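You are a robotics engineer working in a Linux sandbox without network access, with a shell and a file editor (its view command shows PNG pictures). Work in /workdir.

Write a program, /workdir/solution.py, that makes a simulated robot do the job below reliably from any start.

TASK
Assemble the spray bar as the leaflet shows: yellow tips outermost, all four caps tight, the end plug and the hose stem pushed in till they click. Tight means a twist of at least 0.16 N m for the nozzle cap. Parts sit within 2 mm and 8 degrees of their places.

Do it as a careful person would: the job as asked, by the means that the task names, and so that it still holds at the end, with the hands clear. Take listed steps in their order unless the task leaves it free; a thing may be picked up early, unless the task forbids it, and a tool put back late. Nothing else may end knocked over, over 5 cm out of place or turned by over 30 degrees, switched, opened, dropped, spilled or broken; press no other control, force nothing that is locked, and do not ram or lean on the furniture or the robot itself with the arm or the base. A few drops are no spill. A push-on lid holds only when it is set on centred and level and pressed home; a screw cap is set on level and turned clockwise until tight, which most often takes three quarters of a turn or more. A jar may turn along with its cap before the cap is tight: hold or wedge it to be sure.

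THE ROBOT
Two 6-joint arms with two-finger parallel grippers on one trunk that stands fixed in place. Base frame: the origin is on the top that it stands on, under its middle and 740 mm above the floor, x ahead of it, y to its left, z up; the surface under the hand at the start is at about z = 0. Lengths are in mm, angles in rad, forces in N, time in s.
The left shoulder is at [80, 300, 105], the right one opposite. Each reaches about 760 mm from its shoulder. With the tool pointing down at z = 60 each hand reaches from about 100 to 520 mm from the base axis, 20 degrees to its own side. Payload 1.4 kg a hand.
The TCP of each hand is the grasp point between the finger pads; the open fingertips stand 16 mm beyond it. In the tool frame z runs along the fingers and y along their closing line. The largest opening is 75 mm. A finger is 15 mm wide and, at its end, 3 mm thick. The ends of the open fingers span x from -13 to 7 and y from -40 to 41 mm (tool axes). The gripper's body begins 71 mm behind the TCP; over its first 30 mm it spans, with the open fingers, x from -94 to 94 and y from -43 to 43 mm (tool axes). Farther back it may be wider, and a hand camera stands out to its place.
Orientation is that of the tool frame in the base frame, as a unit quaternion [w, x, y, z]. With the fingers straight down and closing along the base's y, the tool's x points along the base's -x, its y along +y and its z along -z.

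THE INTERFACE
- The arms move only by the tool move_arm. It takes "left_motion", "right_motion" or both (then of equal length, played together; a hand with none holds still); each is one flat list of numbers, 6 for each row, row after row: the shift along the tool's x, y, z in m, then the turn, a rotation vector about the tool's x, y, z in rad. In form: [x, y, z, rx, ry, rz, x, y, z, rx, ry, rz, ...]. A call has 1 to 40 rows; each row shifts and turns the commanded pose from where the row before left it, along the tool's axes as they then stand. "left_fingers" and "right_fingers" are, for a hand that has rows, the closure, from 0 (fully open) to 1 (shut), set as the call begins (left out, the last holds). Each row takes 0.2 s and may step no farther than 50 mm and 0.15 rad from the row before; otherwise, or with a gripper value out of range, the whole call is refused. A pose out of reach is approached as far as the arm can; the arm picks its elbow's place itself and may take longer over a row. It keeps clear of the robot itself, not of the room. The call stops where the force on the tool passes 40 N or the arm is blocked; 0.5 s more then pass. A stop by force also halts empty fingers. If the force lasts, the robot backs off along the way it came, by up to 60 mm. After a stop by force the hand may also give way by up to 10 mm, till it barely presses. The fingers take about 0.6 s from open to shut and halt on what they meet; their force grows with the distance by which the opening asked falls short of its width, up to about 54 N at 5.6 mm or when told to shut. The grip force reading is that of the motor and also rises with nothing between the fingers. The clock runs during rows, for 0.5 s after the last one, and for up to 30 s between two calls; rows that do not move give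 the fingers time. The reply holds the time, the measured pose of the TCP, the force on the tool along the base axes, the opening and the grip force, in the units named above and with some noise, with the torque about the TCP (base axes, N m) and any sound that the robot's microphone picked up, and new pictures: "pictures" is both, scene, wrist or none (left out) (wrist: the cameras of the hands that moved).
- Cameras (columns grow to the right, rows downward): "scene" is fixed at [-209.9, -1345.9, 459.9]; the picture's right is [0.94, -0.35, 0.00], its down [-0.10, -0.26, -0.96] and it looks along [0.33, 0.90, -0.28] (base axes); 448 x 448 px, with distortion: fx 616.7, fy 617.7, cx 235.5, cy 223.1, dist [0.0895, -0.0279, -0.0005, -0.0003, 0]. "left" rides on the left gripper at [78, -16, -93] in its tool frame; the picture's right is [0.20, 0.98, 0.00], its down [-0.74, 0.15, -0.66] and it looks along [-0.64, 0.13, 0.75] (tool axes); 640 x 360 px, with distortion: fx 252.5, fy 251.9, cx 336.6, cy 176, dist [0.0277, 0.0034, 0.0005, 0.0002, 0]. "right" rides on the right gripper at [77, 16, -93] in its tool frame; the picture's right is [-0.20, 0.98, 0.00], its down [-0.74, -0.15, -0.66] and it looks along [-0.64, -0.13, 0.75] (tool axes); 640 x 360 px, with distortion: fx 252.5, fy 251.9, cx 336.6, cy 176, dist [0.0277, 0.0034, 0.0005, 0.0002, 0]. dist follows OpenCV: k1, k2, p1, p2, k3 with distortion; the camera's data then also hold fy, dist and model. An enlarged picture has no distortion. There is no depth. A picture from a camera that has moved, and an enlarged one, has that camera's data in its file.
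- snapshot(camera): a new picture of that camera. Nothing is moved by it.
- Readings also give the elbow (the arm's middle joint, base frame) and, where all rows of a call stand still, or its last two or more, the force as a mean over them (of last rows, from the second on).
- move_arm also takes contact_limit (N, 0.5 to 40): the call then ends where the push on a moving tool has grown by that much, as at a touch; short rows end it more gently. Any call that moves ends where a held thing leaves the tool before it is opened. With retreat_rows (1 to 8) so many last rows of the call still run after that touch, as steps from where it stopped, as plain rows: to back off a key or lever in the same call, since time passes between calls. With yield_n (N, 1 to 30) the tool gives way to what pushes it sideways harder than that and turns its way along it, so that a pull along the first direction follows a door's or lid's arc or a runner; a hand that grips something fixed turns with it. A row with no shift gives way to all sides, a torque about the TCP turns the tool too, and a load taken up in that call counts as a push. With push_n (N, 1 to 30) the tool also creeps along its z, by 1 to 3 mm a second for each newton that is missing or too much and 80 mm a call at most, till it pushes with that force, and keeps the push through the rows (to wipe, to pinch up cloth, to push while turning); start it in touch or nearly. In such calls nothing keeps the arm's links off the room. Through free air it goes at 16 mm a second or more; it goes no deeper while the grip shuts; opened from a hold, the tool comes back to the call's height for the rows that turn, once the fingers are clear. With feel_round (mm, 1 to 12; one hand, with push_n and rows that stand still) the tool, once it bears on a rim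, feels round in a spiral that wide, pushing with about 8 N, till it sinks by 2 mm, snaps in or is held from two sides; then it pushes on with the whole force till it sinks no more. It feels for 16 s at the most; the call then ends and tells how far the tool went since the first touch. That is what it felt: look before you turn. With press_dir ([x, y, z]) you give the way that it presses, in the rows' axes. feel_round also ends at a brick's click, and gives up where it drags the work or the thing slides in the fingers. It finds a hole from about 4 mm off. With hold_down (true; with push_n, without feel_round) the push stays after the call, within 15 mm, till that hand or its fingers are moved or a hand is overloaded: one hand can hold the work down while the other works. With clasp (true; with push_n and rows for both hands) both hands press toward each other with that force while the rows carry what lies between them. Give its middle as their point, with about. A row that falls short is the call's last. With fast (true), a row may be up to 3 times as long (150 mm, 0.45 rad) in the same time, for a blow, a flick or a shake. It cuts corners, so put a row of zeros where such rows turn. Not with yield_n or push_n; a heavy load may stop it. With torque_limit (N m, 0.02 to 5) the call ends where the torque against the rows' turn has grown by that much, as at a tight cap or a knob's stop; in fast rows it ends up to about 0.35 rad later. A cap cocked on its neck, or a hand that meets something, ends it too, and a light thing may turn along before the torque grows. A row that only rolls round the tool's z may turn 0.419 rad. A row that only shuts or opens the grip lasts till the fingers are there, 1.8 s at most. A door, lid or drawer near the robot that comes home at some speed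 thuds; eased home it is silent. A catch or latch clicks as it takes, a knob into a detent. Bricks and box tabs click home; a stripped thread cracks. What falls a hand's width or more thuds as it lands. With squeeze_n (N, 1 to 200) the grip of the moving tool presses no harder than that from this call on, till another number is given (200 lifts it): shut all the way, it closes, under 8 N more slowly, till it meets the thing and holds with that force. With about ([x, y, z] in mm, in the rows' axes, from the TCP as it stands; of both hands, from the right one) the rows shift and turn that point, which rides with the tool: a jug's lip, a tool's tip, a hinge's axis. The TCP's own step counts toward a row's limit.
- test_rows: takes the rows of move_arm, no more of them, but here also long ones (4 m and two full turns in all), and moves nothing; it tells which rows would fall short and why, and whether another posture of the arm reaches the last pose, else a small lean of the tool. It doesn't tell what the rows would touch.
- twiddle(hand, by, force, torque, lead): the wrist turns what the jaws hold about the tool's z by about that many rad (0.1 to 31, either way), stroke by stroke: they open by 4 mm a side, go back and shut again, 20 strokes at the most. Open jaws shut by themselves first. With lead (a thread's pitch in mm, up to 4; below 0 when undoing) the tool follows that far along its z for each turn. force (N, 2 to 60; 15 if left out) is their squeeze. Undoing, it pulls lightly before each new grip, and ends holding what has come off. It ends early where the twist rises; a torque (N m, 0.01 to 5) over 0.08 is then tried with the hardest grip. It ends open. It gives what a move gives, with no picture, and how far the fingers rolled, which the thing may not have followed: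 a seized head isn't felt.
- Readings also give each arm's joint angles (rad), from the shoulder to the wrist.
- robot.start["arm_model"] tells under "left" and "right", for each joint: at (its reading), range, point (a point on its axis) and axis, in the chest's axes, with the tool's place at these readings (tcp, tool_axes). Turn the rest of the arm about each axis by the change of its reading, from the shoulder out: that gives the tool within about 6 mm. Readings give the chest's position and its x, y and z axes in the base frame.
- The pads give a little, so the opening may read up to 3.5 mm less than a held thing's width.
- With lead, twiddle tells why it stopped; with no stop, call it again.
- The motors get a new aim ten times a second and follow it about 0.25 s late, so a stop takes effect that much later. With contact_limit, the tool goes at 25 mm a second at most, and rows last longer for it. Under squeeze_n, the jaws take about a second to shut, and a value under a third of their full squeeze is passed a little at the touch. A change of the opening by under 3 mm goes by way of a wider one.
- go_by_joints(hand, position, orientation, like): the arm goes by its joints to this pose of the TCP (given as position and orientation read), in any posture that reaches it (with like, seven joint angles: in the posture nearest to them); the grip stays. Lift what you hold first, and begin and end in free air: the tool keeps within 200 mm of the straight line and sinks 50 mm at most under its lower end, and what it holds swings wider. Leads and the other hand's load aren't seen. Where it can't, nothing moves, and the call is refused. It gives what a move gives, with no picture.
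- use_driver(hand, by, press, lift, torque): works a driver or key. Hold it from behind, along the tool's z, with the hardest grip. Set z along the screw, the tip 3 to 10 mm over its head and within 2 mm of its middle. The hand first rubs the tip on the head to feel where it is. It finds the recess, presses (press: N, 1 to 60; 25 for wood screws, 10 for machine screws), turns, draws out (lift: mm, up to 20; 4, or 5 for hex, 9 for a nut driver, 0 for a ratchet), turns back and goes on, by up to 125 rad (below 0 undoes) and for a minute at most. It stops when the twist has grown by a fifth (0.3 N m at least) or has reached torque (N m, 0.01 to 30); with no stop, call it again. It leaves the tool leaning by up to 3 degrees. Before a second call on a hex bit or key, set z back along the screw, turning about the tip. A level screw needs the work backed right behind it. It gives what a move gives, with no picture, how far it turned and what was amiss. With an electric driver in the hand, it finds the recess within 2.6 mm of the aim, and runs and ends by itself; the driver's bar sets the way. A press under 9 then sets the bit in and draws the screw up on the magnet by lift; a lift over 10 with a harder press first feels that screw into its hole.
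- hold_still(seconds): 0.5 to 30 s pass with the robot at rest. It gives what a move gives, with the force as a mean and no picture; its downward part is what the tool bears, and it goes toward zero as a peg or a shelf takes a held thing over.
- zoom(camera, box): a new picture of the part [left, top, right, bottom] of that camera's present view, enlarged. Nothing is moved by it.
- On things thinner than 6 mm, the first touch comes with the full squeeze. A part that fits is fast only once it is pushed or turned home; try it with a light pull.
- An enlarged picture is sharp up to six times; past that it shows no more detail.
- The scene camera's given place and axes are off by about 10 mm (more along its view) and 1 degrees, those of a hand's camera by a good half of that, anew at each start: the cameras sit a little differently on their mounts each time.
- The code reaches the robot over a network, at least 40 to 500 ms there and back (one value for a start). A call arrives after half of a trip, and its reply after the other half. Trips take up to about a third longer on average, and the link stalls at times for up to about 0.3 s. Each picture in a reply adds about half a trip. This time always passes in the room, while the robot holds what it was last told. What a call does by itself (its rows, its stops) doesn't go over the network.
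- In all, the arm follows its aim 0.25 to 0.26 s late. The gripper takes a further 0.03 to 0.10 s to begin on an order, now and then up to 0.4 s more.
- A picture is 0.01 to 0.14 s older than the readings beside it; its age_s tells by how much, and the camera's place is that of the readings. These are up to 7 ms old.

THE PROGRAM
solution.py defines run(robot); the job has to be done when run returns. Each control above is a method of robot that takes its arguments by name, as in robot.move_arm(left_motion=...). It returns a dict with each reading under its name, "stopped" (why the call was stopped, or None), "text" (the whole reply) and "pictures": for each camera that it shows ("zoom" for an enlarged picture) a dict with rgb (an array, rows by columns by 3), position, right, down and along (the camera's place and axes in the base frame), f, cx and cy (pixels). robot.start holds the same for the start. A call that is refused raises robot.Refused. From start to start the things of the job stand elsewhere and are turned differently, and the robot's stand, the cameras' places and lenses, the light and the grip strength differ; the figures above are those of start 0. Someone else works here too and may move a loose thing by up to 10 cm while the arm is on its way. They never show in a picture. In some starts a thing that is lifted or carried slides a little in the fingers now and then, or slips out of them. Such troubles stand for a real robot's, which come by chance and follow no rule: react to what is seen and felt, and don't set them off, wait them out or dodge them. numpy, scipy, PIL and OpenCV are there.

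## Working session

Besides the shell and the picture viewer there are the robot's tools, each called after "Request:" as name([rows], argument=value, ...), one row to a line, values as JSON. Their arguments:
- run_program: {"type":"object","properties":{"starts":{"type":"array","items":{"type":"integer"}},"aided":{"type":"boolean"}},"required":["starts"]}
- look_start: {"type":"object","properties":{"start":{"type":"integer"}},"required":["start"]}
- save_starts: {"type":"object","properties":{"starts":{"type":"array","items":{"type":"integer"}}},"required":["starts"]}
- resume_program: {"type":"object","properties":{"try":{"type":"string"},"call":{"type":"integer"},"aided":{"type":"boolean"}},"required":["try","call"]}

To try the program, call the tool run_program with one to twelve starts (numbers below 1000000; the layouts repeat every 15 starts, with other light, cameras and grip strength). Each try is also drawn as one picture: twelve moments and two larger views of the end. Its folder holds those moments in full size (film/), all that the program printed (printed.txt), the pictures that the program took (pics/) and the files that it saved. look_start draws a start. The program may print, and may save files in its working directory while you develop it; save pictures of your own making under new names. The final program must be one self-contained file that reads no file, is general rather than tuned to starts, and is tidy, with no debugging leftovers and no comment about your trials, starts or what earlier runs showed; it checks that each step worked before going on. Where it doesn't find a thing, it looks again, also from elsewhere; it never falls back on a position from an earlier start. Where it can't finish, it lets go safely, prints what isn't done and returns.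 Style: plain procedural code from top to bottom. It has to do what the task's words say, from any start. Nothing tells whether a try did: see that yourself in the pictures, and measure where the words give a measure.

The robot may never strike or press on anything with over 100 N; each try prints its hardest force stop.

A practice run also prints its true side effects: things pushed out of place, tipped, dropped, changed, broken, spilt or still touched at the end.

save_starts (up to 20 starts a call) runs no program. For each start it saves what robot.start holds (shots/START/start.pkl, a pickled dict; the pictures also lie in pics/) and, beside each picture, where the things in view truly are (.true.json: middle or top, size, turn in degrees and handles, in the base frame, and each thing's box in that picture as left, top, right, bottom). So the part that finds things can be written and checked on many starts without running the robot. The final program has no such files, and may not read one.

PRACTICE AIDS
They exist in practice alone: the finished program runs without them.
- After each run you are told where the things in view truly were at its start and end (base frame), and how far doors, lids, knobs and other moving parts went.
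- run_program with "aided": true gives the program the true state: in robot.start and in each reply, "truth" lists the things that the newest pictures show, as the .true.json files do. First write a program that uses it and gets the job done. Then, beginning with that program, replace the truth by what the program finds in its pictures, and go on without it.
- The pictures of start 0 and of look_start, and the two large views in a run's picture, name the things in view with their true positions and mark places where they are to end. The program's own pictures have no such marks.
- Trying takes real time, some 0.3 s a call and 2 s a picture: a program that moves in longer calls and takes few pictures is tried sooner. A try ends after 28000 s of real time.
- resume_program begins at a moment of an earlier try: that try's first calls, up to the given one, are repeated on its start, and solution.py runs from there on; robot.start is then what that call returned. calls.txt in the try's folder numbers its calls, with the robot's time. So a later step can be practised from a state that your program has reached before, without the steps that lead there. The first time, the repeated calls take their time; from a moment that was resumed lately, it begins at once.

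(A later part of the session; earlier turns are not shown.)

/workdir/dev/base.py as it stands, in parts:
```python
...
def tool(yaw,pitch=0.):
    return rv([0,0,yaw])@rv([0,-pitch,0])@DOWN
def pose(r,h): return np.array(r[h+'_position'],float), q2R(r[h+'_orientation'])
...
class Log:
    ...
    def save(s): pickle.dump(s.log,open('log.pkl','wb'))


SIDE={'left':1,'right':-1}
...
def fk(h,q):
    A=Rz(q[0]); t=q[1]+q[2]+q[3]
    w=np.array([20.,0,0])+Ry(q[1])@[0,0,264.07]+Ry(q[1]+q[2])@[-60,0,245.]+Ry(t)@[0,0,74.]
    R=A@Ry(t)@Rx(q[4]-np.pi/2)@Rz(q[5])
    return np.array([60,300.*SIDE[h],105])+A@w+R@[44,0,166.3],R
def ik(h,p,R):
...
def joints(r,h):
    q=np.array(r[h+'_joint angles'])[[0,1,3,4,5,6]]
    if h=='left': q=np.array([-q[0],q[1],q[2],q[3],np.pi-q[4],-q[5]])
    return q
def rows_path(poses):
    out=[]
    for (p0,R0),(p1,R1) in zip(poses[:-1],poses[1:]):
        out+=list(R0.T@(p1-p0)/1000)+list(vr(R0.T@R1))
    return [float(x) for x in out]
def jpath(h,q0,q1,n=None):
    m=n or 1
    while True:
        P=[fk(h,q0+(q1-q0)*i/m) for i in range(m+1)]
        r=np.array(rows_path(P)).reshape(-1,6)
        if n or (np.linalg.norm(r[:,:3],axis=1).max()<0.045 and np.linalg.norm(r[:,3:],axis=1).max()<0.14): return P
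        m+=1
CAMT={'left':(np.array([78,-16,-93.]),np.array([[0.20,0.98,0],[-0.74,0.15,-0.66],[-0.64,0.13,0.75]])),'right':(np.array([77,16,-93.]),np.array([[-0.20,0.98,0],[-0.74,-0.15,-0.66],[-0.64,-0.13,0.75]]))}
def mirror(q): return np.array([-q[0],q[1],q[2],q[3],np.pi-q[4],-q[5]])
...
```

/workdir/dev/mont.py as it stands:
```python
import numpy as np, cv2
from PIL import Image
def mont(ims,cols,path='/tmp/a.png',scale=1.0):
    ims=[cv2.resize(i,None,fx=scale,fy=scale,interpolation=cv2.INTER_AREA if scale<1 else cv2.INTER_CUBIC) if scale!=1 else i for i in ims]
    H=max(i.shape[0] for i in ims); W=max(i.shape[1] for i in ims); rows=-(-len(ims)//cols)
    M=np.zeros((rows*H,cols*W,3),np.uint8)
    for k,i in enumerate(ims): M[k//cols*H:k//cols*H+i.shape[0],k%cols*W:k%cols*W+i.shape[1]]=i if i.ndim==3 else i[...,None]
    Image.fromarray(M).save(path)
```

View /tmp/a.png

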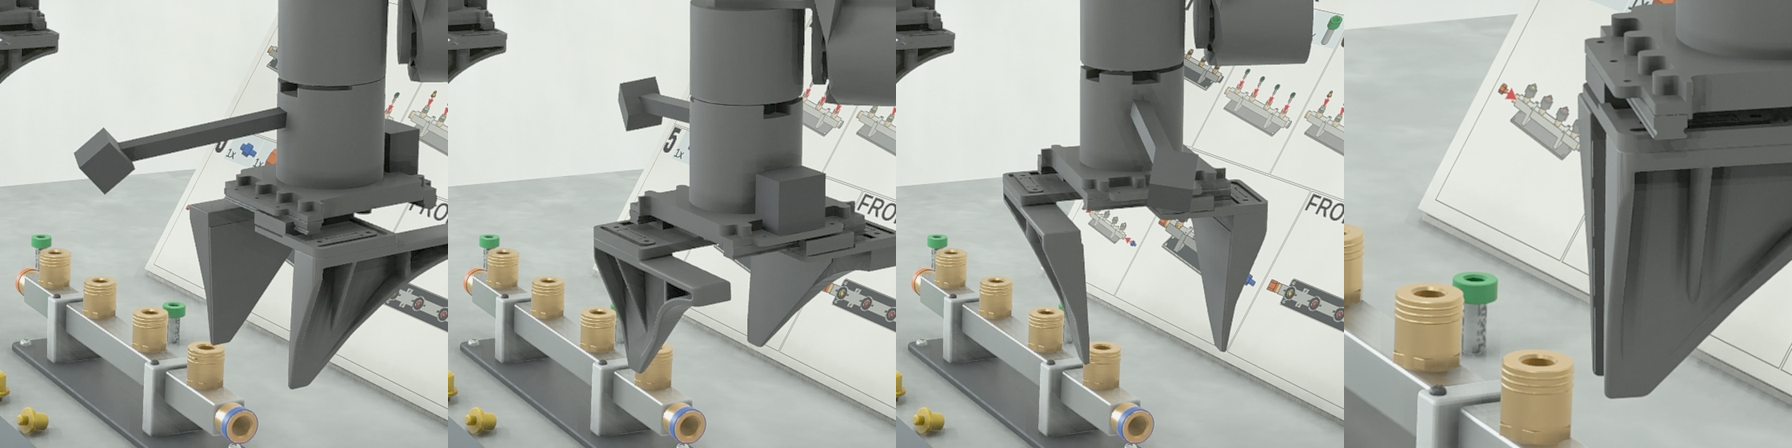

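View /tmp/b.png

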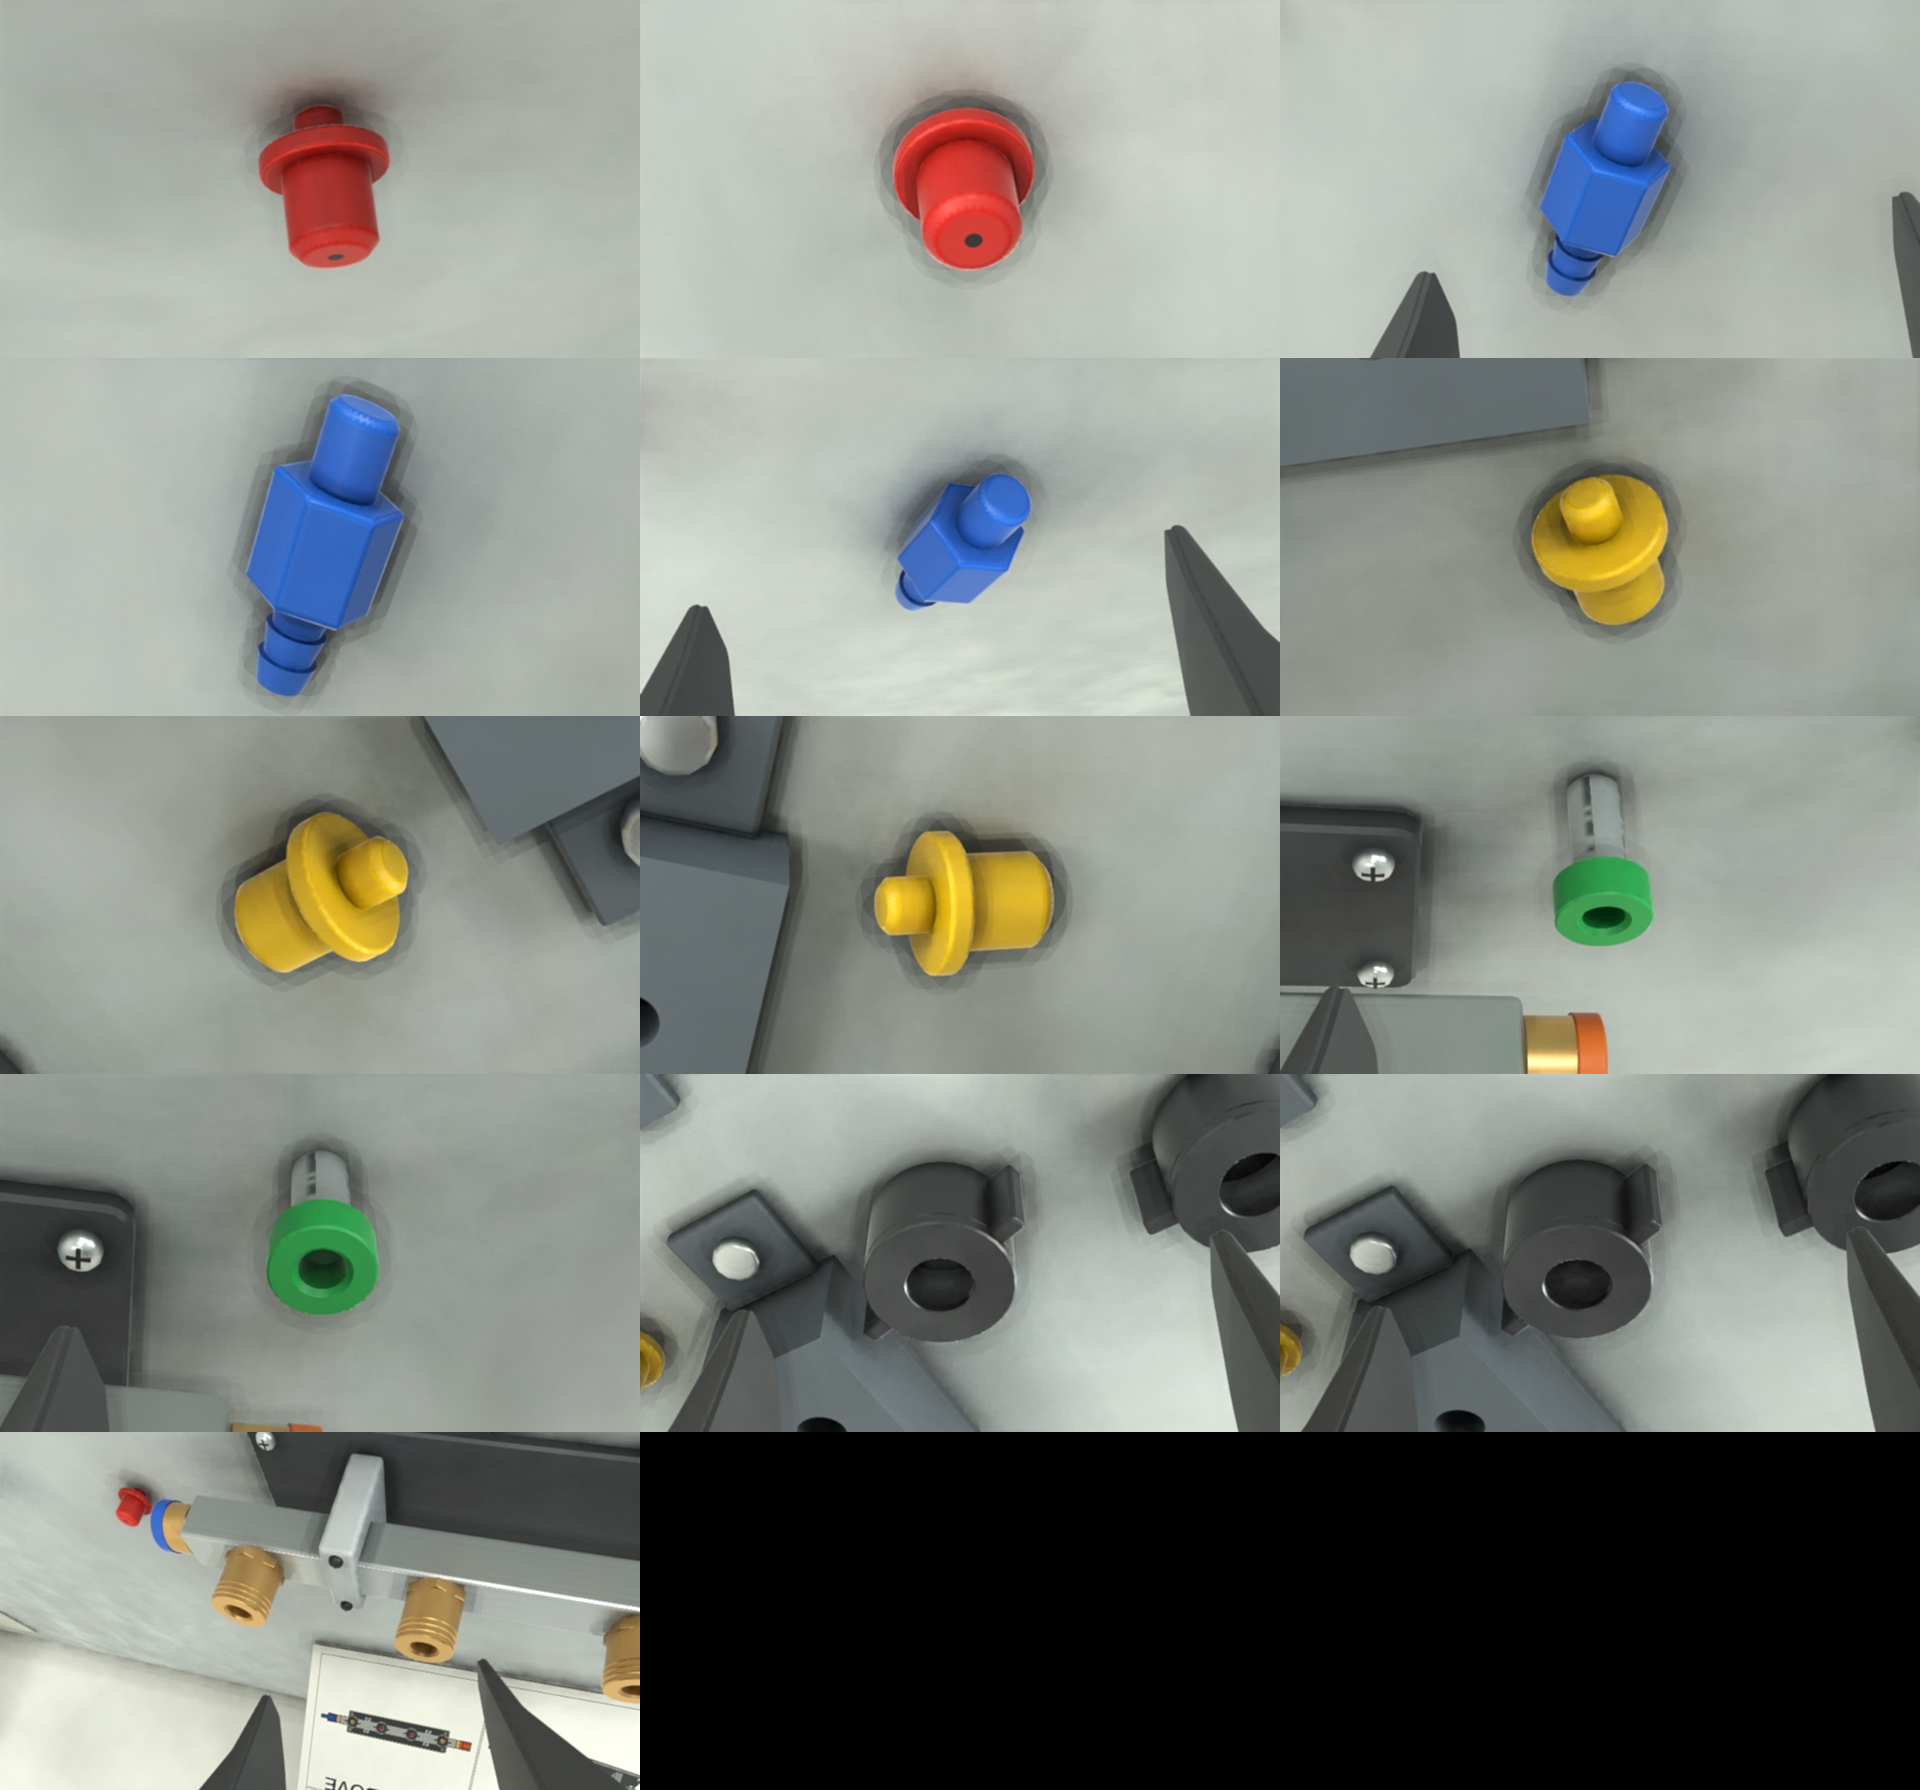

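```bash
cd /workdir; cat > /tmp/t.py <<'EOF'
exec(open('dev/base.py').read()); exec(open('dev/vis0.py').read())
import sys; sys.path.insert(0,'dev')
from mont import *
L=pickle.load(open('runs/005_start7/log.pkl','rb'))
FM={h:np.max([L[i][2]['pictures'][h]['rgb'].mean(2) for i in range(2,10)],0)>125 for h in SIDE}
H=np.pi/2
S=[(-1.5,-0.1,1.6,1.48,H-0.6,1.7),(-0.95,-0.1,1.6,1.48,H-0.6,1.7),(-0.4,-0.1,1.6,1.48,H-0.6,1.7),(0.1,-0.1,1.6,1.48,H-0.6,1.7),(0.55,-0.1,1.6,1.48,H-0.6,1.7),(0.95,-0.35,1.9,1.48,H-0.45,1.5),
   (0.9,-0.5,2.1,1.45,H,0.5),(0.6,0.1,1.6,1.35,H,0),(0.5,0.35,1.35,1.25,H+0.2,-0.8),(0.9,0.1,1.6,1.3,H+0.6,-1.7),(0.4,0.1,1.6,1.3,H+0.6,-1.7),(-0.2,-0.3,1.9,1.45,H+0.55,-1.6),(-0.7,-0.3,1.9,1.45,H+0.55,-1.6),(-0.3,0.0,1.6,1.4,H,0)]
xs,ys=np.meshgrid(np.arange(600,-60,-4),np.arange(720,-720,-4),indexing='ij'); G=np.stack([xs,ys,0*xs+15],-1).astype(float)
ims=[]
for h in SIDE:
    cnt=np.zeros(xs.shape)
    for q in S:
        q=np.array(q); q=q if h=='right' else mirror(q)
        p,R=fk(h,q); c,M=CAMT[h]; cp=p+R@c
        if h=='right': print(q,p,'cam',cp,'along',R@M[2])
        d=(G-cp)@R@M.T; u=d[...,:2]/d[...,2:]*252.5+[336.6,176]
        ok=(d[...,2]>0)&(u[...,0]>8)&(u[...,0]<632)&(u[...,1]>8)&(u[...,1]<352)&(np.linalg.norm(G-cp,axis=-1)<560)
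        ui=np.clip(u,0,[639,359]).astype(int); cnt+=ok&FM[h][ui[...,1],ui[...,0]]
    ims.append(cnt)
ims.append(ims[0]+ims[1])
mont([cv2.applyColorMap(np.clip(c*40,0,255).astype(np.uint8),cv2.COLORMAP_JET)[...,::-1] for c in ims],3,scale=1.3)
EOF
python3 /tmp/t.py
```

```text
[-1.5  -0.1   1.6   1.48  0.97  1.7 ] [ 208.64 -559.53  261.66] cam [ 217.88 -565.25  382.97] along [-0.09  0.05 -0.99]
[-0.95 -0.1   1.6   1.48  0.97  1.7 ] [ 322.38 -443.57  261.66] cam [ 333.24 -443.61  382.97] along [-0.1  -0.01 -0.99]
[-0.4  -0.1   1.6   1.48  0.97  1.7 ] [ 358.72 -285.25  261.66] cam [ 368.   -279.61  382.97] along [-0.08 -0.06 -0.99]
[ 0.1  -0.1   1.6   1.48  0.97  1.7 ] [ 315.08 -143.84  261.66] cam [ 320.53 -134.44  382.97] along [-0.04 -0.09 -0.99]
[ 0.55 -0.1   1.6   1.48  0.97  1.7 ] [221.77 -48.44 261.66] cam [222.58 -37.61 382.97] along [ 0.   -0.1  -0.99]
[ 0.95 -0.35  1.9   1.48  1.12  1.5 ] [ 81.19 -78.07 214.41] cam [ 55.47 -62.94 332.5 ] along [ 0.22 -0.13 -0.96]
[ 0.9  -0.5   2.1   1.45  1.57  0.5 ] [ 120.29 -190.09  146.74] cam [  38.01 -211.8   233.87] along [ 0.68  0.18 -0.7 ]
[0.6  0.1  1.6  1.35 1.57 0.  ] [ 287.14 -144.6   152.37] cam [ 207.81 -179.49  237.93] along [ 0.66  0.29 -0.69]
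[ 0.5   0.35  1.35  1.25  1.77 -0.8 ] [ 419.83 -176.32  148.66] cam [ 358.89 -237.8   234.34] along [ 0.5   0.51 -0.69]
[ 0.9   0.1   1.6   1.3   2.17 -1.7 ] [ 366.27 -123.04  211.74] cam [ 361.56 -148.62  330.72] along [ 0.03  0.22 -0.97]
[ 0.4   0.1   1.6   1.3   2.17 -1.7 ] [ 413.62 -291.54  211.74] cam [ 397.22 -311.73  330.72] along [ 0.13  0.18 -0.97]
[-0.2  -0.3   1.9   1.45  2.12 -1.6 ] [ 238.67 -463.17  218.24] cam [ 211.06 -475.33  336.24] along [ 0.23  0.11 -0.96]
[-0.7  -0.3   1.9   1.45  2.12 -1.6 ] [ 138.57 -528.85  218.24] cam [ 108.51 -526.29  336.24] along [ 0.25 -0.01 -0.96]
[-0.3   0.    1.6   1.4   1.57  0.  ] [ 305.52 -375.95  177.79] cam [ 224.89 -334.26  258.99] along [ 0.67 -0.34 -0.65]
```

View /tmp/a.png

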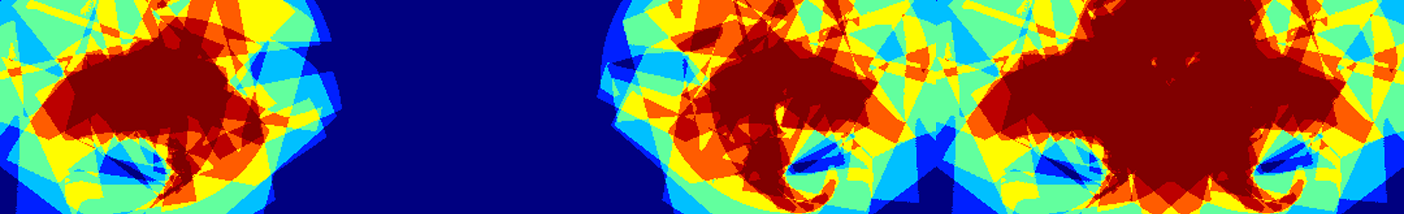

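```bash
cd /workdir; cat dev/base.py dev/vis0.py > solution.py; cat >> solution.py <<'EOF'
H=np.pi/2
SURVEY=np.array([(-1.5,-0.1,1.6,1.48,H-0.6,1.7),(-0.95,-0.1,1.6,1.48,H-0.6,1.7),(-0.4,-0.1,1.6,1.48,H-0.6,1.7),(0.1,-0.1,1.6,1.48,H-0.6,1.7),(0.55,-0.1,1.6,1.48,H-0.6,1.7),(0.95,-0.35,1.9,1.48,H-0.45,1.5),
   (0.9,-0.35,1.95,1.45,H,0.5),(0.6,0.1,1.6,1.35,H,0),(0.5,0.35,1.35,1.25,H+0.2,-0.8),(0.9,0.1,1.6,1.3,H+0.6,-1.7),(0.4,0.1,1.6,1.3,H+0.6,-1.7),(-0.2,-0.3,1.9,1.45,H+0.55,-1.6),(-0.7,-0.3,1.9,1.45,H+0.55,-1.6),(-0.3,0.0,1.6,1.4,H,0)])
def run(robot):
    robot=Log(robot)
    try: main(robot)
    finally: robot.save()
def main(robot):
    Q={h:joints(robot.start,h) for h in SIDE}
    def go(goal,pic='wrist',**kw):
        n=max(len(jpath(h,Q[h],goal[h]))-1 for h in goal)
        k={h+'_motion':rows_path(jpath(h,Q[h],goal[h],n))+[0.]*18 for h in goal}
        r=robot.move_arm(pictures=pic,**k,**kw)
        for h in goal:
            Q[h]=goal[h]; e=np.linalg.norm(pose(r,h)[0]-fk(h,Q[h])[0])
            if e>5: print(h,'off',e,Q[h])
        if r['stopped']: print(r['stopped'])
        return r
    up=np.array([0,0.2,1.35,1.45,H,0])
    go({'left':up,'right':up},'none')
    for i in range(14):
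        go({'right':SURVEY[i],'left':mirror(SURVEY[(i+7)%14])})
        if i in (1,11): robot.zoom(camera='right',box=[240,100,440,212])
        if i in (4,8): robot.zoom(camera='left',box=[240,100,440,212])
    park=np.array([-0.7,-0.3,1.7,1.45,H,0])
    go({'right':park,'left':mirror(park)},'none')
    T={}
    for n,k,r in robot.log:
        for t in r.get('truth',[]): T[tuple(t['centre'])]=t['name']
    rng=np.random.default_rng(1)
    for h in SIDE:
        n=0
        for c,name in T.items():
            if name not in ('tip filter','spray tip','nozzle cap','end plug','hose stem') or n>=3: continue
            d=np.array(c[:2])-[60,300*SIDE[h]]
            if not 190<np.linalg.norm(d)<400 or c[0]>270 or c[0]<100: continue
            yaw=np.arctan2(d[1],d[0])+rng.uniform(-1,1)
            a=ik(h,np.array([c[0],c[1],140.]),tool(yaw,0.2)); b=ik(h,np.array([c[0],c[1],70.]),tool(yaw,0.0))
            if a is None or b is None: continue
            go({h:a},'none'); go({h:b}); robot.zoom(camera=h,box=[240,30,440,142]); go({h:a},'none'); n+=1
        go({h:park if h=='right' else mirror(park)},'none')
EOF
```

```text
(no output)
```

Request:
run_program(starts=[0,1,2,3,4,5,6,7], aided=true)

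```text
start 0: the program ran to its end; ended at 80 s after 34 calls; force stops 0; side effects: none; picture: runs/007_start0/film.png
truly, at the start (base frame, mm): tip filter middle [416.0, 106.0, 15.0], turned 86.0 degrees; spray tip middle [258.0, -244.0, 8.0], turned 47.0 degrees; tip filter middle [301.0, -49.0, 15.0], turned -117.0 degrees; spray tip middle [276.0, -568.0, 11.0], turned 135.0 degrees; tip filter middle [432.0, -108.0, 15.0], turned -137.0 degrees; spray tip middle [368.0, -427.0, 11.0], turned 80.0 degrees; tip filter middle [275.0, 15.0, 15.0], turned 47.0 degrees; spray tip middle [259.0, -181.0, 11.0], turned 159.0 degrees; nozzle cap middle [163.0, -314.0, 11.0], turned 174.0 degrees; nozzle cap middle [180.0, -172.0, 11.0], turned 14.0 degrees; hose stem middle [364.0, -552.0, 10.0], turned 170.0 degrees; spray bar leaflet middle [603.0, -139.0, 133.0], turned -86.0 degrees
truly, at the end (base frame, mm): tip filter middle [416.0, 106.0, 15.0], turned 86.0 degrees; spray tip middle [258.0, -244.0, 8.0], turned 47.0 degrees; tip filter middle [301.0, -49.0, 15.0], turned -117.0 degrees; spray tip middle [276.0, -568.0, 11.0], turned 135.0 degrees; tip filter middle [432.0, -108.0, 15.0], turned -137.0 degrees; spray tip middle [368.0, -427.0, 11.0], turned 80.0 degrees; tip filter middle [275.0, 15.0, 15.0], turned 47.0 degrees; spray tip middle [259.0, -181.0, 11.0], turned 159.0 degrees; nozzle cap middle [301.0, 205.0, 11.0], turned 19.0 degrees; nozzle cap middle [119.0, -164.0, 11.0], turned 180.0 degrees; nozzle cap middle [163.0, -314.0, 11.0], turned 174.0 degrees; nozzle cap middle [180.0, -172.0, 11.0], turned 14.0 degrees; end plug middle [263.0, 126.0, 10.0], turned -76.0 degrees; hose stem middle [364.0, -552.0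, 10.0], turned 170.0 degrees
right off 5.10725069017307 [-0.2  -0.3   1.9   1.45  2.12 -1.6 ]

start 1: the program ran to its end; ended at 96 s after 38 calls; force stops 0; side effects: none; picture: runs/007_start1/film.png
truly, at the start (base frame, mm): tip filter middle [73.0, 42.0, 15.0], turned 158.0 degrees; spray tip middle [197.0, -638.0, 11.0], turned 121.0 degrees; tip filter middle [148.0, -98.0, 15.0], turned 42.0 degrees; spray tip middle [119.0, -432.0, 11.0], turned 53.0 degrees; tip filter middle [167.0, -220.0, 15.0], turned 161.0 degrees; spray tip middle [435.0, -458.0, 11.0], turned -99.0 degrees; tip filter middle [137.0, 26.0, 15.0], turned 61.0 degrees; spray tip middle [148.0, -379.0, 11.0], turned 140.0 degrees; nozzle cap middle [264.0, -109.0, 11.0], turned 123.0 degrees; nozzle cap middle [420.0, -145.0, 11.0], turned -117.0 degrees; nozzle cap middle [433.0, -379.0, 11.0], turned -11.0 degrees; nozzle cap middle [396.0, -509.0, 11.0], turned 155.0 degrees; end plug middle [334.0, -21.0, 10.0], turned -111.0 degrees; hose stem middle [309.0, -577.0, 10.0], turned 139.0 degrees; spray bar leaflet middle [582.0, -248.0, 133.0], turned -88.0 degrees
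truly, at the end (base frame, mm): tip filter middle [73.0, 42.0, 15.0], turned 158.0 degrees; spray tip middle [215.0, -728.0, 8.0], turned -133.0 degrees; tip filter middle [148.0, -98.0, 15.0], turned 42.0 degrees; spray tip middle [119.0, -432.0, 11.0], turned 53.0 degrees; tip filter middle [167.0, -220.0, 15.0], turned 161.0 degrees; spray tip middle [435.0, -458.0, 11.0], turned -99.0 degrees; tip filter middle [137.0, 26.0, 15.0], turned 61.0 degrees; spray tip middle [148.0, -379.0, 11.0], turned 140.0 degrees; nozzle cap middle [264.0, -109.0, 11.0], turned 123.0 degrees; nozzle cap middle [420.0, -145.0, 11.0], turned -117.0 degrees; nozzle cap middle [433.0, -379.0, 11.0], turned -11.0 degrees; nozzle cap middle [396.0, -509.0, 11.0], turned 155.0 degrees; end plug middle [334.0, -21.0, 10.0], turned -111.0 degrees; hose stem middle [309.0, -577.0, 10.0], turned 139.0 degrees; spray bar leaflet middle [582.0, -248.0, 133.0], turned -88.0 degrees

start 2: the program ran to its end; ended at 91 s after 34 calls; force stops 0; side effects: none; picture: runs/007_start2/film.png
truly, at the start (base frame, mm): tip filter middle [286.0, 68.0, 15.0], turned 149.0 degrees; spray tip middle [338.0, -462.0, 11.0], turned 30.0 degrees; tip filter middle [167.0, -126.0, 15.0], turned 161.0 degrees; spray tip middle [151.0, -210.0, 11.0], turned -129.0 degrees; tip filter middle [368.0, 144.0, 15.0], turned -34.0 degrees; spray tip middle [138.0, -254.0, 11.0], turned -58.0 degrees; spray tip middle [280.0, -86.0, 11.0], turned -69.0 degrees; nozzle cap middle [71.0, -137.0, 11.0], turned -46.0 degrees; nozzle cap middle [275.0, -142.0, 11.0], turned 82.0 degrees; nozzle cap middle [101.0, -502.0, 11.0], turned -12.0 degrees; nozzle cap middle [269.0, -342.0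, 11.0], turned 139.0 degrees; end plug middle [403.0, 8.0, 10.0], turned -105.0 degrees; hose stem middle [332.0, -389.0, 10.0], turned 118.0 degrees; spray bar leaflet middle [566.0, -284.0, 133.0], turned -86.0 degrees
truly, at the end (base frame, mm): tip filter middle [286.0, 68.0, 15.0], turned 149.0 degrees; spray tip middle [338.0, -462.0, 11.0], turned 30.0 degrees; tip filter middle [167.0, -126.0, 15.0], turned 161.0 degrees; spray tip middle [151.0, -210.0, 11.0], turned -129.0 degrees; tip filter middle [368.0, 144.0, 15.0], turned -34.0 degrees; spray tip middle [138.0, -254.0, 11.0], turned -58.0 degrees; tip filter middle [270.0, -250.0, 15.0], turned -134.0 degrees; spray tip middle [280.0, -86.0, 11.0], turned -69.0 degrees; nozzle cap middle [71.0, -137.0, 11.0], turned -46.0 degrees; nozzle cap middle [275.0, -142.0, 11.0], turned 82.0 degrees; nozzle cap middle [101.0, -502.0, 11.0], turned -12.0 degrees; nozzle cap middle [269.0, -342.0, 11.0], turned 139.0 degrees; end plug middle [403.0, 8.0, 10.0], turned -105.0 degrees; hose stem middle [332.0, -389.0, 10.0], turned 118.0 degrees; spray bar leaflet middle [566.0, -284.0, 133.0], turned -86.0 degrees
left off 5.31947065832883 [ 0.7  -0.3   1.7   1.45  1.57 -0.  ]
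left off 5.186760311042059 [ 0.7  -0.3   1.7   1.45  1.57 -0.  ]
right off 5.590169943749334 [-0.23 -0.24  1.96  1.27  1.7   0.67]

start 3: the program ran to its end; ended at 79 s after 30 calls; force stops 0; side effects: none; picture: runs/007_start3/film.png
truly, at the start (base frame, mm): tip filter middle [307.0, 187.0, 15.0], turned -111.0 degrees; spray tip middle [155.0, 0.0, 11.0], turned 143.0 degrees; tip filter middle [366.0, 112.0, 15.0], turned -59.0 degrees; tip filter middle [434.0, -47.0, 15.0], turned -170.0 degrees; spray tip middle [417.0, -137.0, 11.0], turned -57.0 degrees; tip filter middle [7.0, 184.0, 15.0], turned 146.0 degrees; spray tip middle [150.0, -393.0, 11.0], turned 140.0 degrees; nozzle cap middle [399.0, 166.0, 11.0], turned 71.0 degrees; nozzle cap middle [149.0, 138.0, 11.0], turned 148.0 degrees; nozzle cap middle [423.0, -244.0, 11.0], turned -74.0 degrees; nozzle cap middle [282.0, -52.0, 11.0], turned -47.0 degrees; end plug middle [305.0, 105.0, 10.0], turned -119.0 degrees; hose stem middle [323.0, -269.0, 10.0], turned 178.0 degrees; spray bar leaflet middle [589.0, -100.0, 133.0], turned -90.0 degrees
truly, at the end (base frame, mm): tip filter middle [307.0, 187.0, 15.0], turned -111.0 degrees; spray tip middle [155.0, 0.0, 11.0], turned 143.0 degrees; tip filter middle [366.0, 112.0, 15.0], turned -59.0 degrees; spray tip middle [277.0, -343.0, 11.0], turned 54.0 degrees; tip filter middle [434.0, -47.0, 15.0], turned -170.0 degrees; spray tip middle [417.0, -137.0, 11.0], turned -57.0 degrees; tip filter middle [7.0, 184.0, 15.0], turned 146.0 degrees; spray tip middle [150.0, -393.0, 11.0], turned 140.0 degrees; nozzle cap middle [399.0, 166.0, 11.0], turned 71.0 degrees; nozzle cap middle [149.0, 138.0, 11.0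], turned 148.0 degrees; nozzle cap middle [423.0, -244.0, 11.0], turned -74.0 degrees; nozzle cap middle [282.0, -52.0, 11.0], turned -47.0 degrees; end plug middle [305.0, 105.0, 10.0], turned -119.0 degrees; hose stem middle [323.0, -269.0, 10.0], turned 178.0 degrees; clear strainer dome middle [230.0, -760.0, 29.0], turned -90.0 degrees; blue ring nut middle [320.0, -740.0, 9.0], turned -90.0 degrees

start 4: the program ran to its end; ended at 83 s after 38 calls; force stops 0; side effects: none; picture: runs/007_start4/film.png
truly, at the start (base frame, mm): tip filter middle [31.0, 142.0, 15.0], turned 98.0 degrees; tip filter middle [182.0, 211.0, 15.0], turned -135.0 degrees; spray tip middle [377.0, -441.0, 11.0], turned -117.0 degrees; tip filter middle [457.0, -209.0, 15.0], turned 18.0 degrees; spray tip middle [449.0, -25.0, 11.0], turned -124.0 degrees; tip filter middle [81.0, -152.0, 15.0], turned 41.0 degrees; spray tip middle [404.0, -28.0, 11.0], turned -78.0 degrees; nozzle cap middle [253.0, 241.0, 11.0], turned 157.0 degrees; nozzle cap middle [103.0, -65.0, 11.0], turned -102.0 degrees; nozzle cap middle [247.0, -432.0, 11.0], turned -81.0 degrees; nozzle cap middle [383.0, -297.0, 11.0], turned -55.0 degrees; end plug middle [382.0, 258.0, 10.0], turned -97.0 degrees; hose stem middle [434.0, -331.0, 10.0], turned 142.0 degrees; spray bar leaflet middle [595.0, -92.0, 133.0], turned -87.0 degrees
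truly, at the end (base frame, mm): tip filter middle [31.0, 142.0, 15.0], turned 98.0 degrees; spray tip middle [305.0, -327.0, 11.0], turned -24.0 degrees; tip filter middle [182.0, 211.0, 15.0], turned -135.0 degrees; spray tip middle [377.0, -441.0, 11.0], turned -117.0 degrees; tip filter middle [457.0, -209.0, 15.0], turned 18.0 degrees; spray tip middle [449.0, -25.0, 11.0], turned -124.0 degrees; tip filter middle [81.0, -152.0, 15.0], turned 41.0 degrees; spray tip middle [404.0, -28.0, 11.0], turned -78.0 degrees; nozzle cap middle [253.0, 241.0, 11.0], turned 157.0 degrees; nozzle cap middle [103.0, -65.0, 11.0], turned -102.0 degrees; nozzle cap middle [247.0, -432.0, 11.0], turned -81.0 degrees; nozzle cap middle [383.0, -297.0, 11.0], turned -55.0 degrees; end plug middle [382.0, 258.0, 10.0], turned -97.0 degrees; hose stem middle [434.0, -331.0, 10.0], turned 142.0 degrees; clear strainer dome middle [230.0, -760.0, 29.0], turned -90.0 degrees; blue ring nut middle [320.0, -740.0, 9.0], turned -90.0 degrees

start 5: the program ran to its end; ended at 103 s after 42 calls; force stops 0; side effects: none; picture: runs/007_start5/film.png
truly, at the start (base frame, mm): tip filter middle [283.0, -178.0, 15.0], turned 16.0 degrees; spray tip middle [466.0, -374.0, 11.0], turned 168.0 degrees; tip filter middle [301.0, 173.0, 15.0], turned -90.0 degrees; spray tip middle [188.0, -450.0, 11.0], turned 45.0 degrees; tip filter middle [142.0, 15.0, 15.0], turned -43.0 degrees; spray tip middle [75.0, -456.0, 11.0], turned 68.0 degrees; tip filter middle [160.0, -29.0, 15.0], turned 101.0 degrees; spray tip middle [421.0, -500.0, 11.0], turned -72.0 degrees; nozzle cap middle [234.0, 248.0, 11.0], turned -126.0 degrees; nozzle cap middle [452.0, -49.0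, 11.0], turned 178.0 degrees; nozzle cap middle [379.0, -430.0, 11.0], turned -93.0 degrees; nozzle cap middle [440.0, -126.0, 11.0], turned 109.0 degrees; end plug middle [464.0, 121.0, 10.0], turned -116.0 degrees; hose stem middle [290.0, -477.0, 10.0], turned 118.0 degrees; spray bar leaflet middle [606.0, -246.0, 133.0], turned -88.0 degrees
truly, at the end (base frame, mm): tip filter middle [283.0, -178.0, 15.0], turned 16.0 degrees; spray tip middle [466.0, -374.0, 11.0], turned 168.0 degrees; tip filter middle [301.0, 173.0, 15.0], turned -90.0 degrees; spray tip middle [188.0, -450.0, 11.0], turned 45.0 degrees; tip filter middle [79.0, 70.0, 7.0], turned -77.0 degrees; spray tip middle [75.0, -456.0, 11.0], turned 68.0 degrees; tip filter middle [160.0, -29.0, 15.0], turned 101.0 degrees; spray tip middle [421.0, -500.0, 11.0], turned -72.0 degrees; nozzle cap middle [452.0, -49.0, 11.0], turned 178.0 degrees; nozzle cap middle [379.0, -430.0, 11.0], turned -93.0 degrees; nozzle cap middle [440.0, -126.0, 11.0], turned 109.0 degrees; end plug middle [464.0, 121.0, 10.0], turned -116.0 degrees; hose stem middle [290.0, -477.0, 10.0], turned 118.0 degrees; spray bar leaflet middle [606.0, -246.0, 133.0], turned -88.0 degrees
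right off 5.167204273105479 [ 1.41  0.33  1.65  1.15  1.57 -0.8 ]

start 6: the program ran to its end; ended at 119 s after 46 calls; force stops 0; side effects: none; picture: runs/007_start6/film.png
truly, at the start (base frame, mm): tip filter middle [419.0, -106.0, 15.0], turned 148.0 degrees; spray tip middle [204.0, -364.0, 11.0], turned 69.0 degrees; tip filter middle [150.0, 107.0, 15.0], turned 124.0 degrees; spray tip middle [406.0, 121.0, 11.0], turned -1.0 degrees; tip filter middle [460.0, 37.0, 15.0], turned -18.0 degrees; spray tip middle [277.0, -23.0, 11.0], turned -126.0 degrees; tip filter middle [111.0, 33.0, 15.0], turned 120.0 degrees; spray tip middle [128.0, -116.0, 11.0], turned -129.0 degrees; nozzle cap middle [418.0, 232.0, 11.0], turned -88.0 degrees; nozzle cap middle [37.0, 161.0, 11.0], turned -170.0 degrees; nozzle cap middle [126.0, -47.0, 11.0], turned -26.0 degrees; end plug middle [480.0, 319.0, 10.0], turned -128.0 degrees; hose stem middle [449.0, -228.0, 10.0], turned 169.0 degrees; spray bar leaflet middle [595.0, 68.0, 133.0], turned -91.0 degrees; clogged screen middle [410.0, -640.0, 25.0], turned -90.0 degrees
truly, at the end (base frame, mm): tip filter middle [419.0, -106.0, 15.0], turned 148.0 degrees; tip filter middle [150.0, 107.0, 15.0], turned 124.0 degrees; spray tip middle [406.0, 121.0, 11.0], turned -1.0 degrees; tip filter middle [460.0, 37.0, 15.0], turned -18.0 degrees; spray tip middle [277.0, -23.0, 11.0], turned -126.0 degrees; tip filter middle [111.0, 33.0, 15.0], turned 120.0 degrees; spray tip middle [128.0, -116.0, 11.0], turned -129.0 degrees; nozzle cap middle [418.0, 232.0, 11.0], turned -88.0 degrees; nozzle cap middle [37.0, 161.0, 11.0], turned -170.0 degrees; nozzle cap middle [271.0, -237.0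, 11.0], turned -6.0 degrees; nozzle cap middle [126.0, -47.0, 11.0], turned -26.0 degrees; end plug middle [480.0, 319.0, 10.0], turned -128.0 degrees; hose stem middle [449.0, -228.0, 10.0], turned 169.0 degrees; clear strainer dome middle [230.0, -660.0, 29.0], turned -90.0 degrees; blue ring nut middle [320.0, -640.0, 9.0], turned -90.0 degrees; clogged screen middle [410.0, -640.0, 25.0], turned -90.0 degrees
right off 5.119570294468016 [ 1.51  0.38  1.6   1.17  1.57 -0.8 ]

start 7: the program ran to its end; ended at 121 s after 46 calls; force stops 0; side effects: none; picture: runs/007_start7/film.png
truly, at the start (base frame, mm): tip filter middle [463.0, -80.0, 15.0], turned -7.0 degrees; spray tip middle [430.0, -232.0, 11.0], turned 43.0 degrees; tip filter middle [274.0, -59.0, 15.0], turned -130.0 degrees; spray tip middle [248.0, 107.0, 11.0], turned 116.0 degrees; tip filter middle [127.0, -110.0, 15.0], turned -11.0 degrees; spray tip middle [293.0, -123.0, 11.0], turned -55.0 degrees; tip filter middle [122.0, 49.0, 15.0], turned -163.0 degrees; spray tip middle [61.0, -151.0, 11.0], turned 108.0 degrees; nozzle cap middle [462.0, 285.0, 11.0], turned -74.0 degrees; nozzle cap middle [163.0, -37.0, 11.0], turned 130.0 degrees; end plug middle [242.0, 258.0, 10.0], turned -88.0 degrees; hose stem middle [510.0, -279.0, 10.0], turned 162.0 degrees; spray bar leaflet middle [610.0, -17.0, 133.0], turned -92.0 degrees
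truly, at the end (base frame, mm): tip filter middle [463.0, -80.0, 15.0], turned -7.0 degrees; spray tip middle [430.0, -232.0, 11.0], turned 43.0 degrees; tip filter middle [274.0, -59.0, 15.0], turned -130.0 degrees; spray tip middle [248.0, 107.0, 11.0], turned 116.0 degrees; tip filter middle [127.0, -110.0, 15.0], turned -11.0 degrees; spray tip middle [293.0, -123.0, 11.0], turned -55.0 degrees; tip filter middle [122.0, 49.0, 15.0], turned -163.0 degrees; spray tip middle [61.0, -151.0, 11.0], turned 108.0 degrees; nozzle cap middle [462.0, 285.0, 11.0], turned -74.0 degrees; nozzle cap middle [163.0, -37.0, 11.0], turned 130.0 degrees; nozzle cap middle [281.0, -378.0, 11.0], turned -95.0 degrees; nozzle cap middle [510.0, -412.0, 11.0], turned 69.0 degrees; end plug middle [242.0, 258.0, 10.0], turned -88.0 degrees; hose stem middle [510.0, -279.0, 10.0], turned 162.0 degrees; clear strainer dome middle [230.0, -760.0, 29.0], turned -90.0 degrees; blue ring nut middle [320.0, -740.0, 9.0], turned -90.0 degrees
left off 5.465345368775829 [-1.21  0.08  1.96  1.1   1.57 -0.78]
```

```bash
cd /workdir; ls runs; du -sh runs; df -h . | tail -1
```

```text
002_start7
003_start7
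004_start7
005_start7
006_start0
007_start0
007_start1
007_start2
007_start3
007_start4
007_start5
007_start6
007_start7
432M	runs
/dev/vda        252G  1.8G   80G   3% /
```

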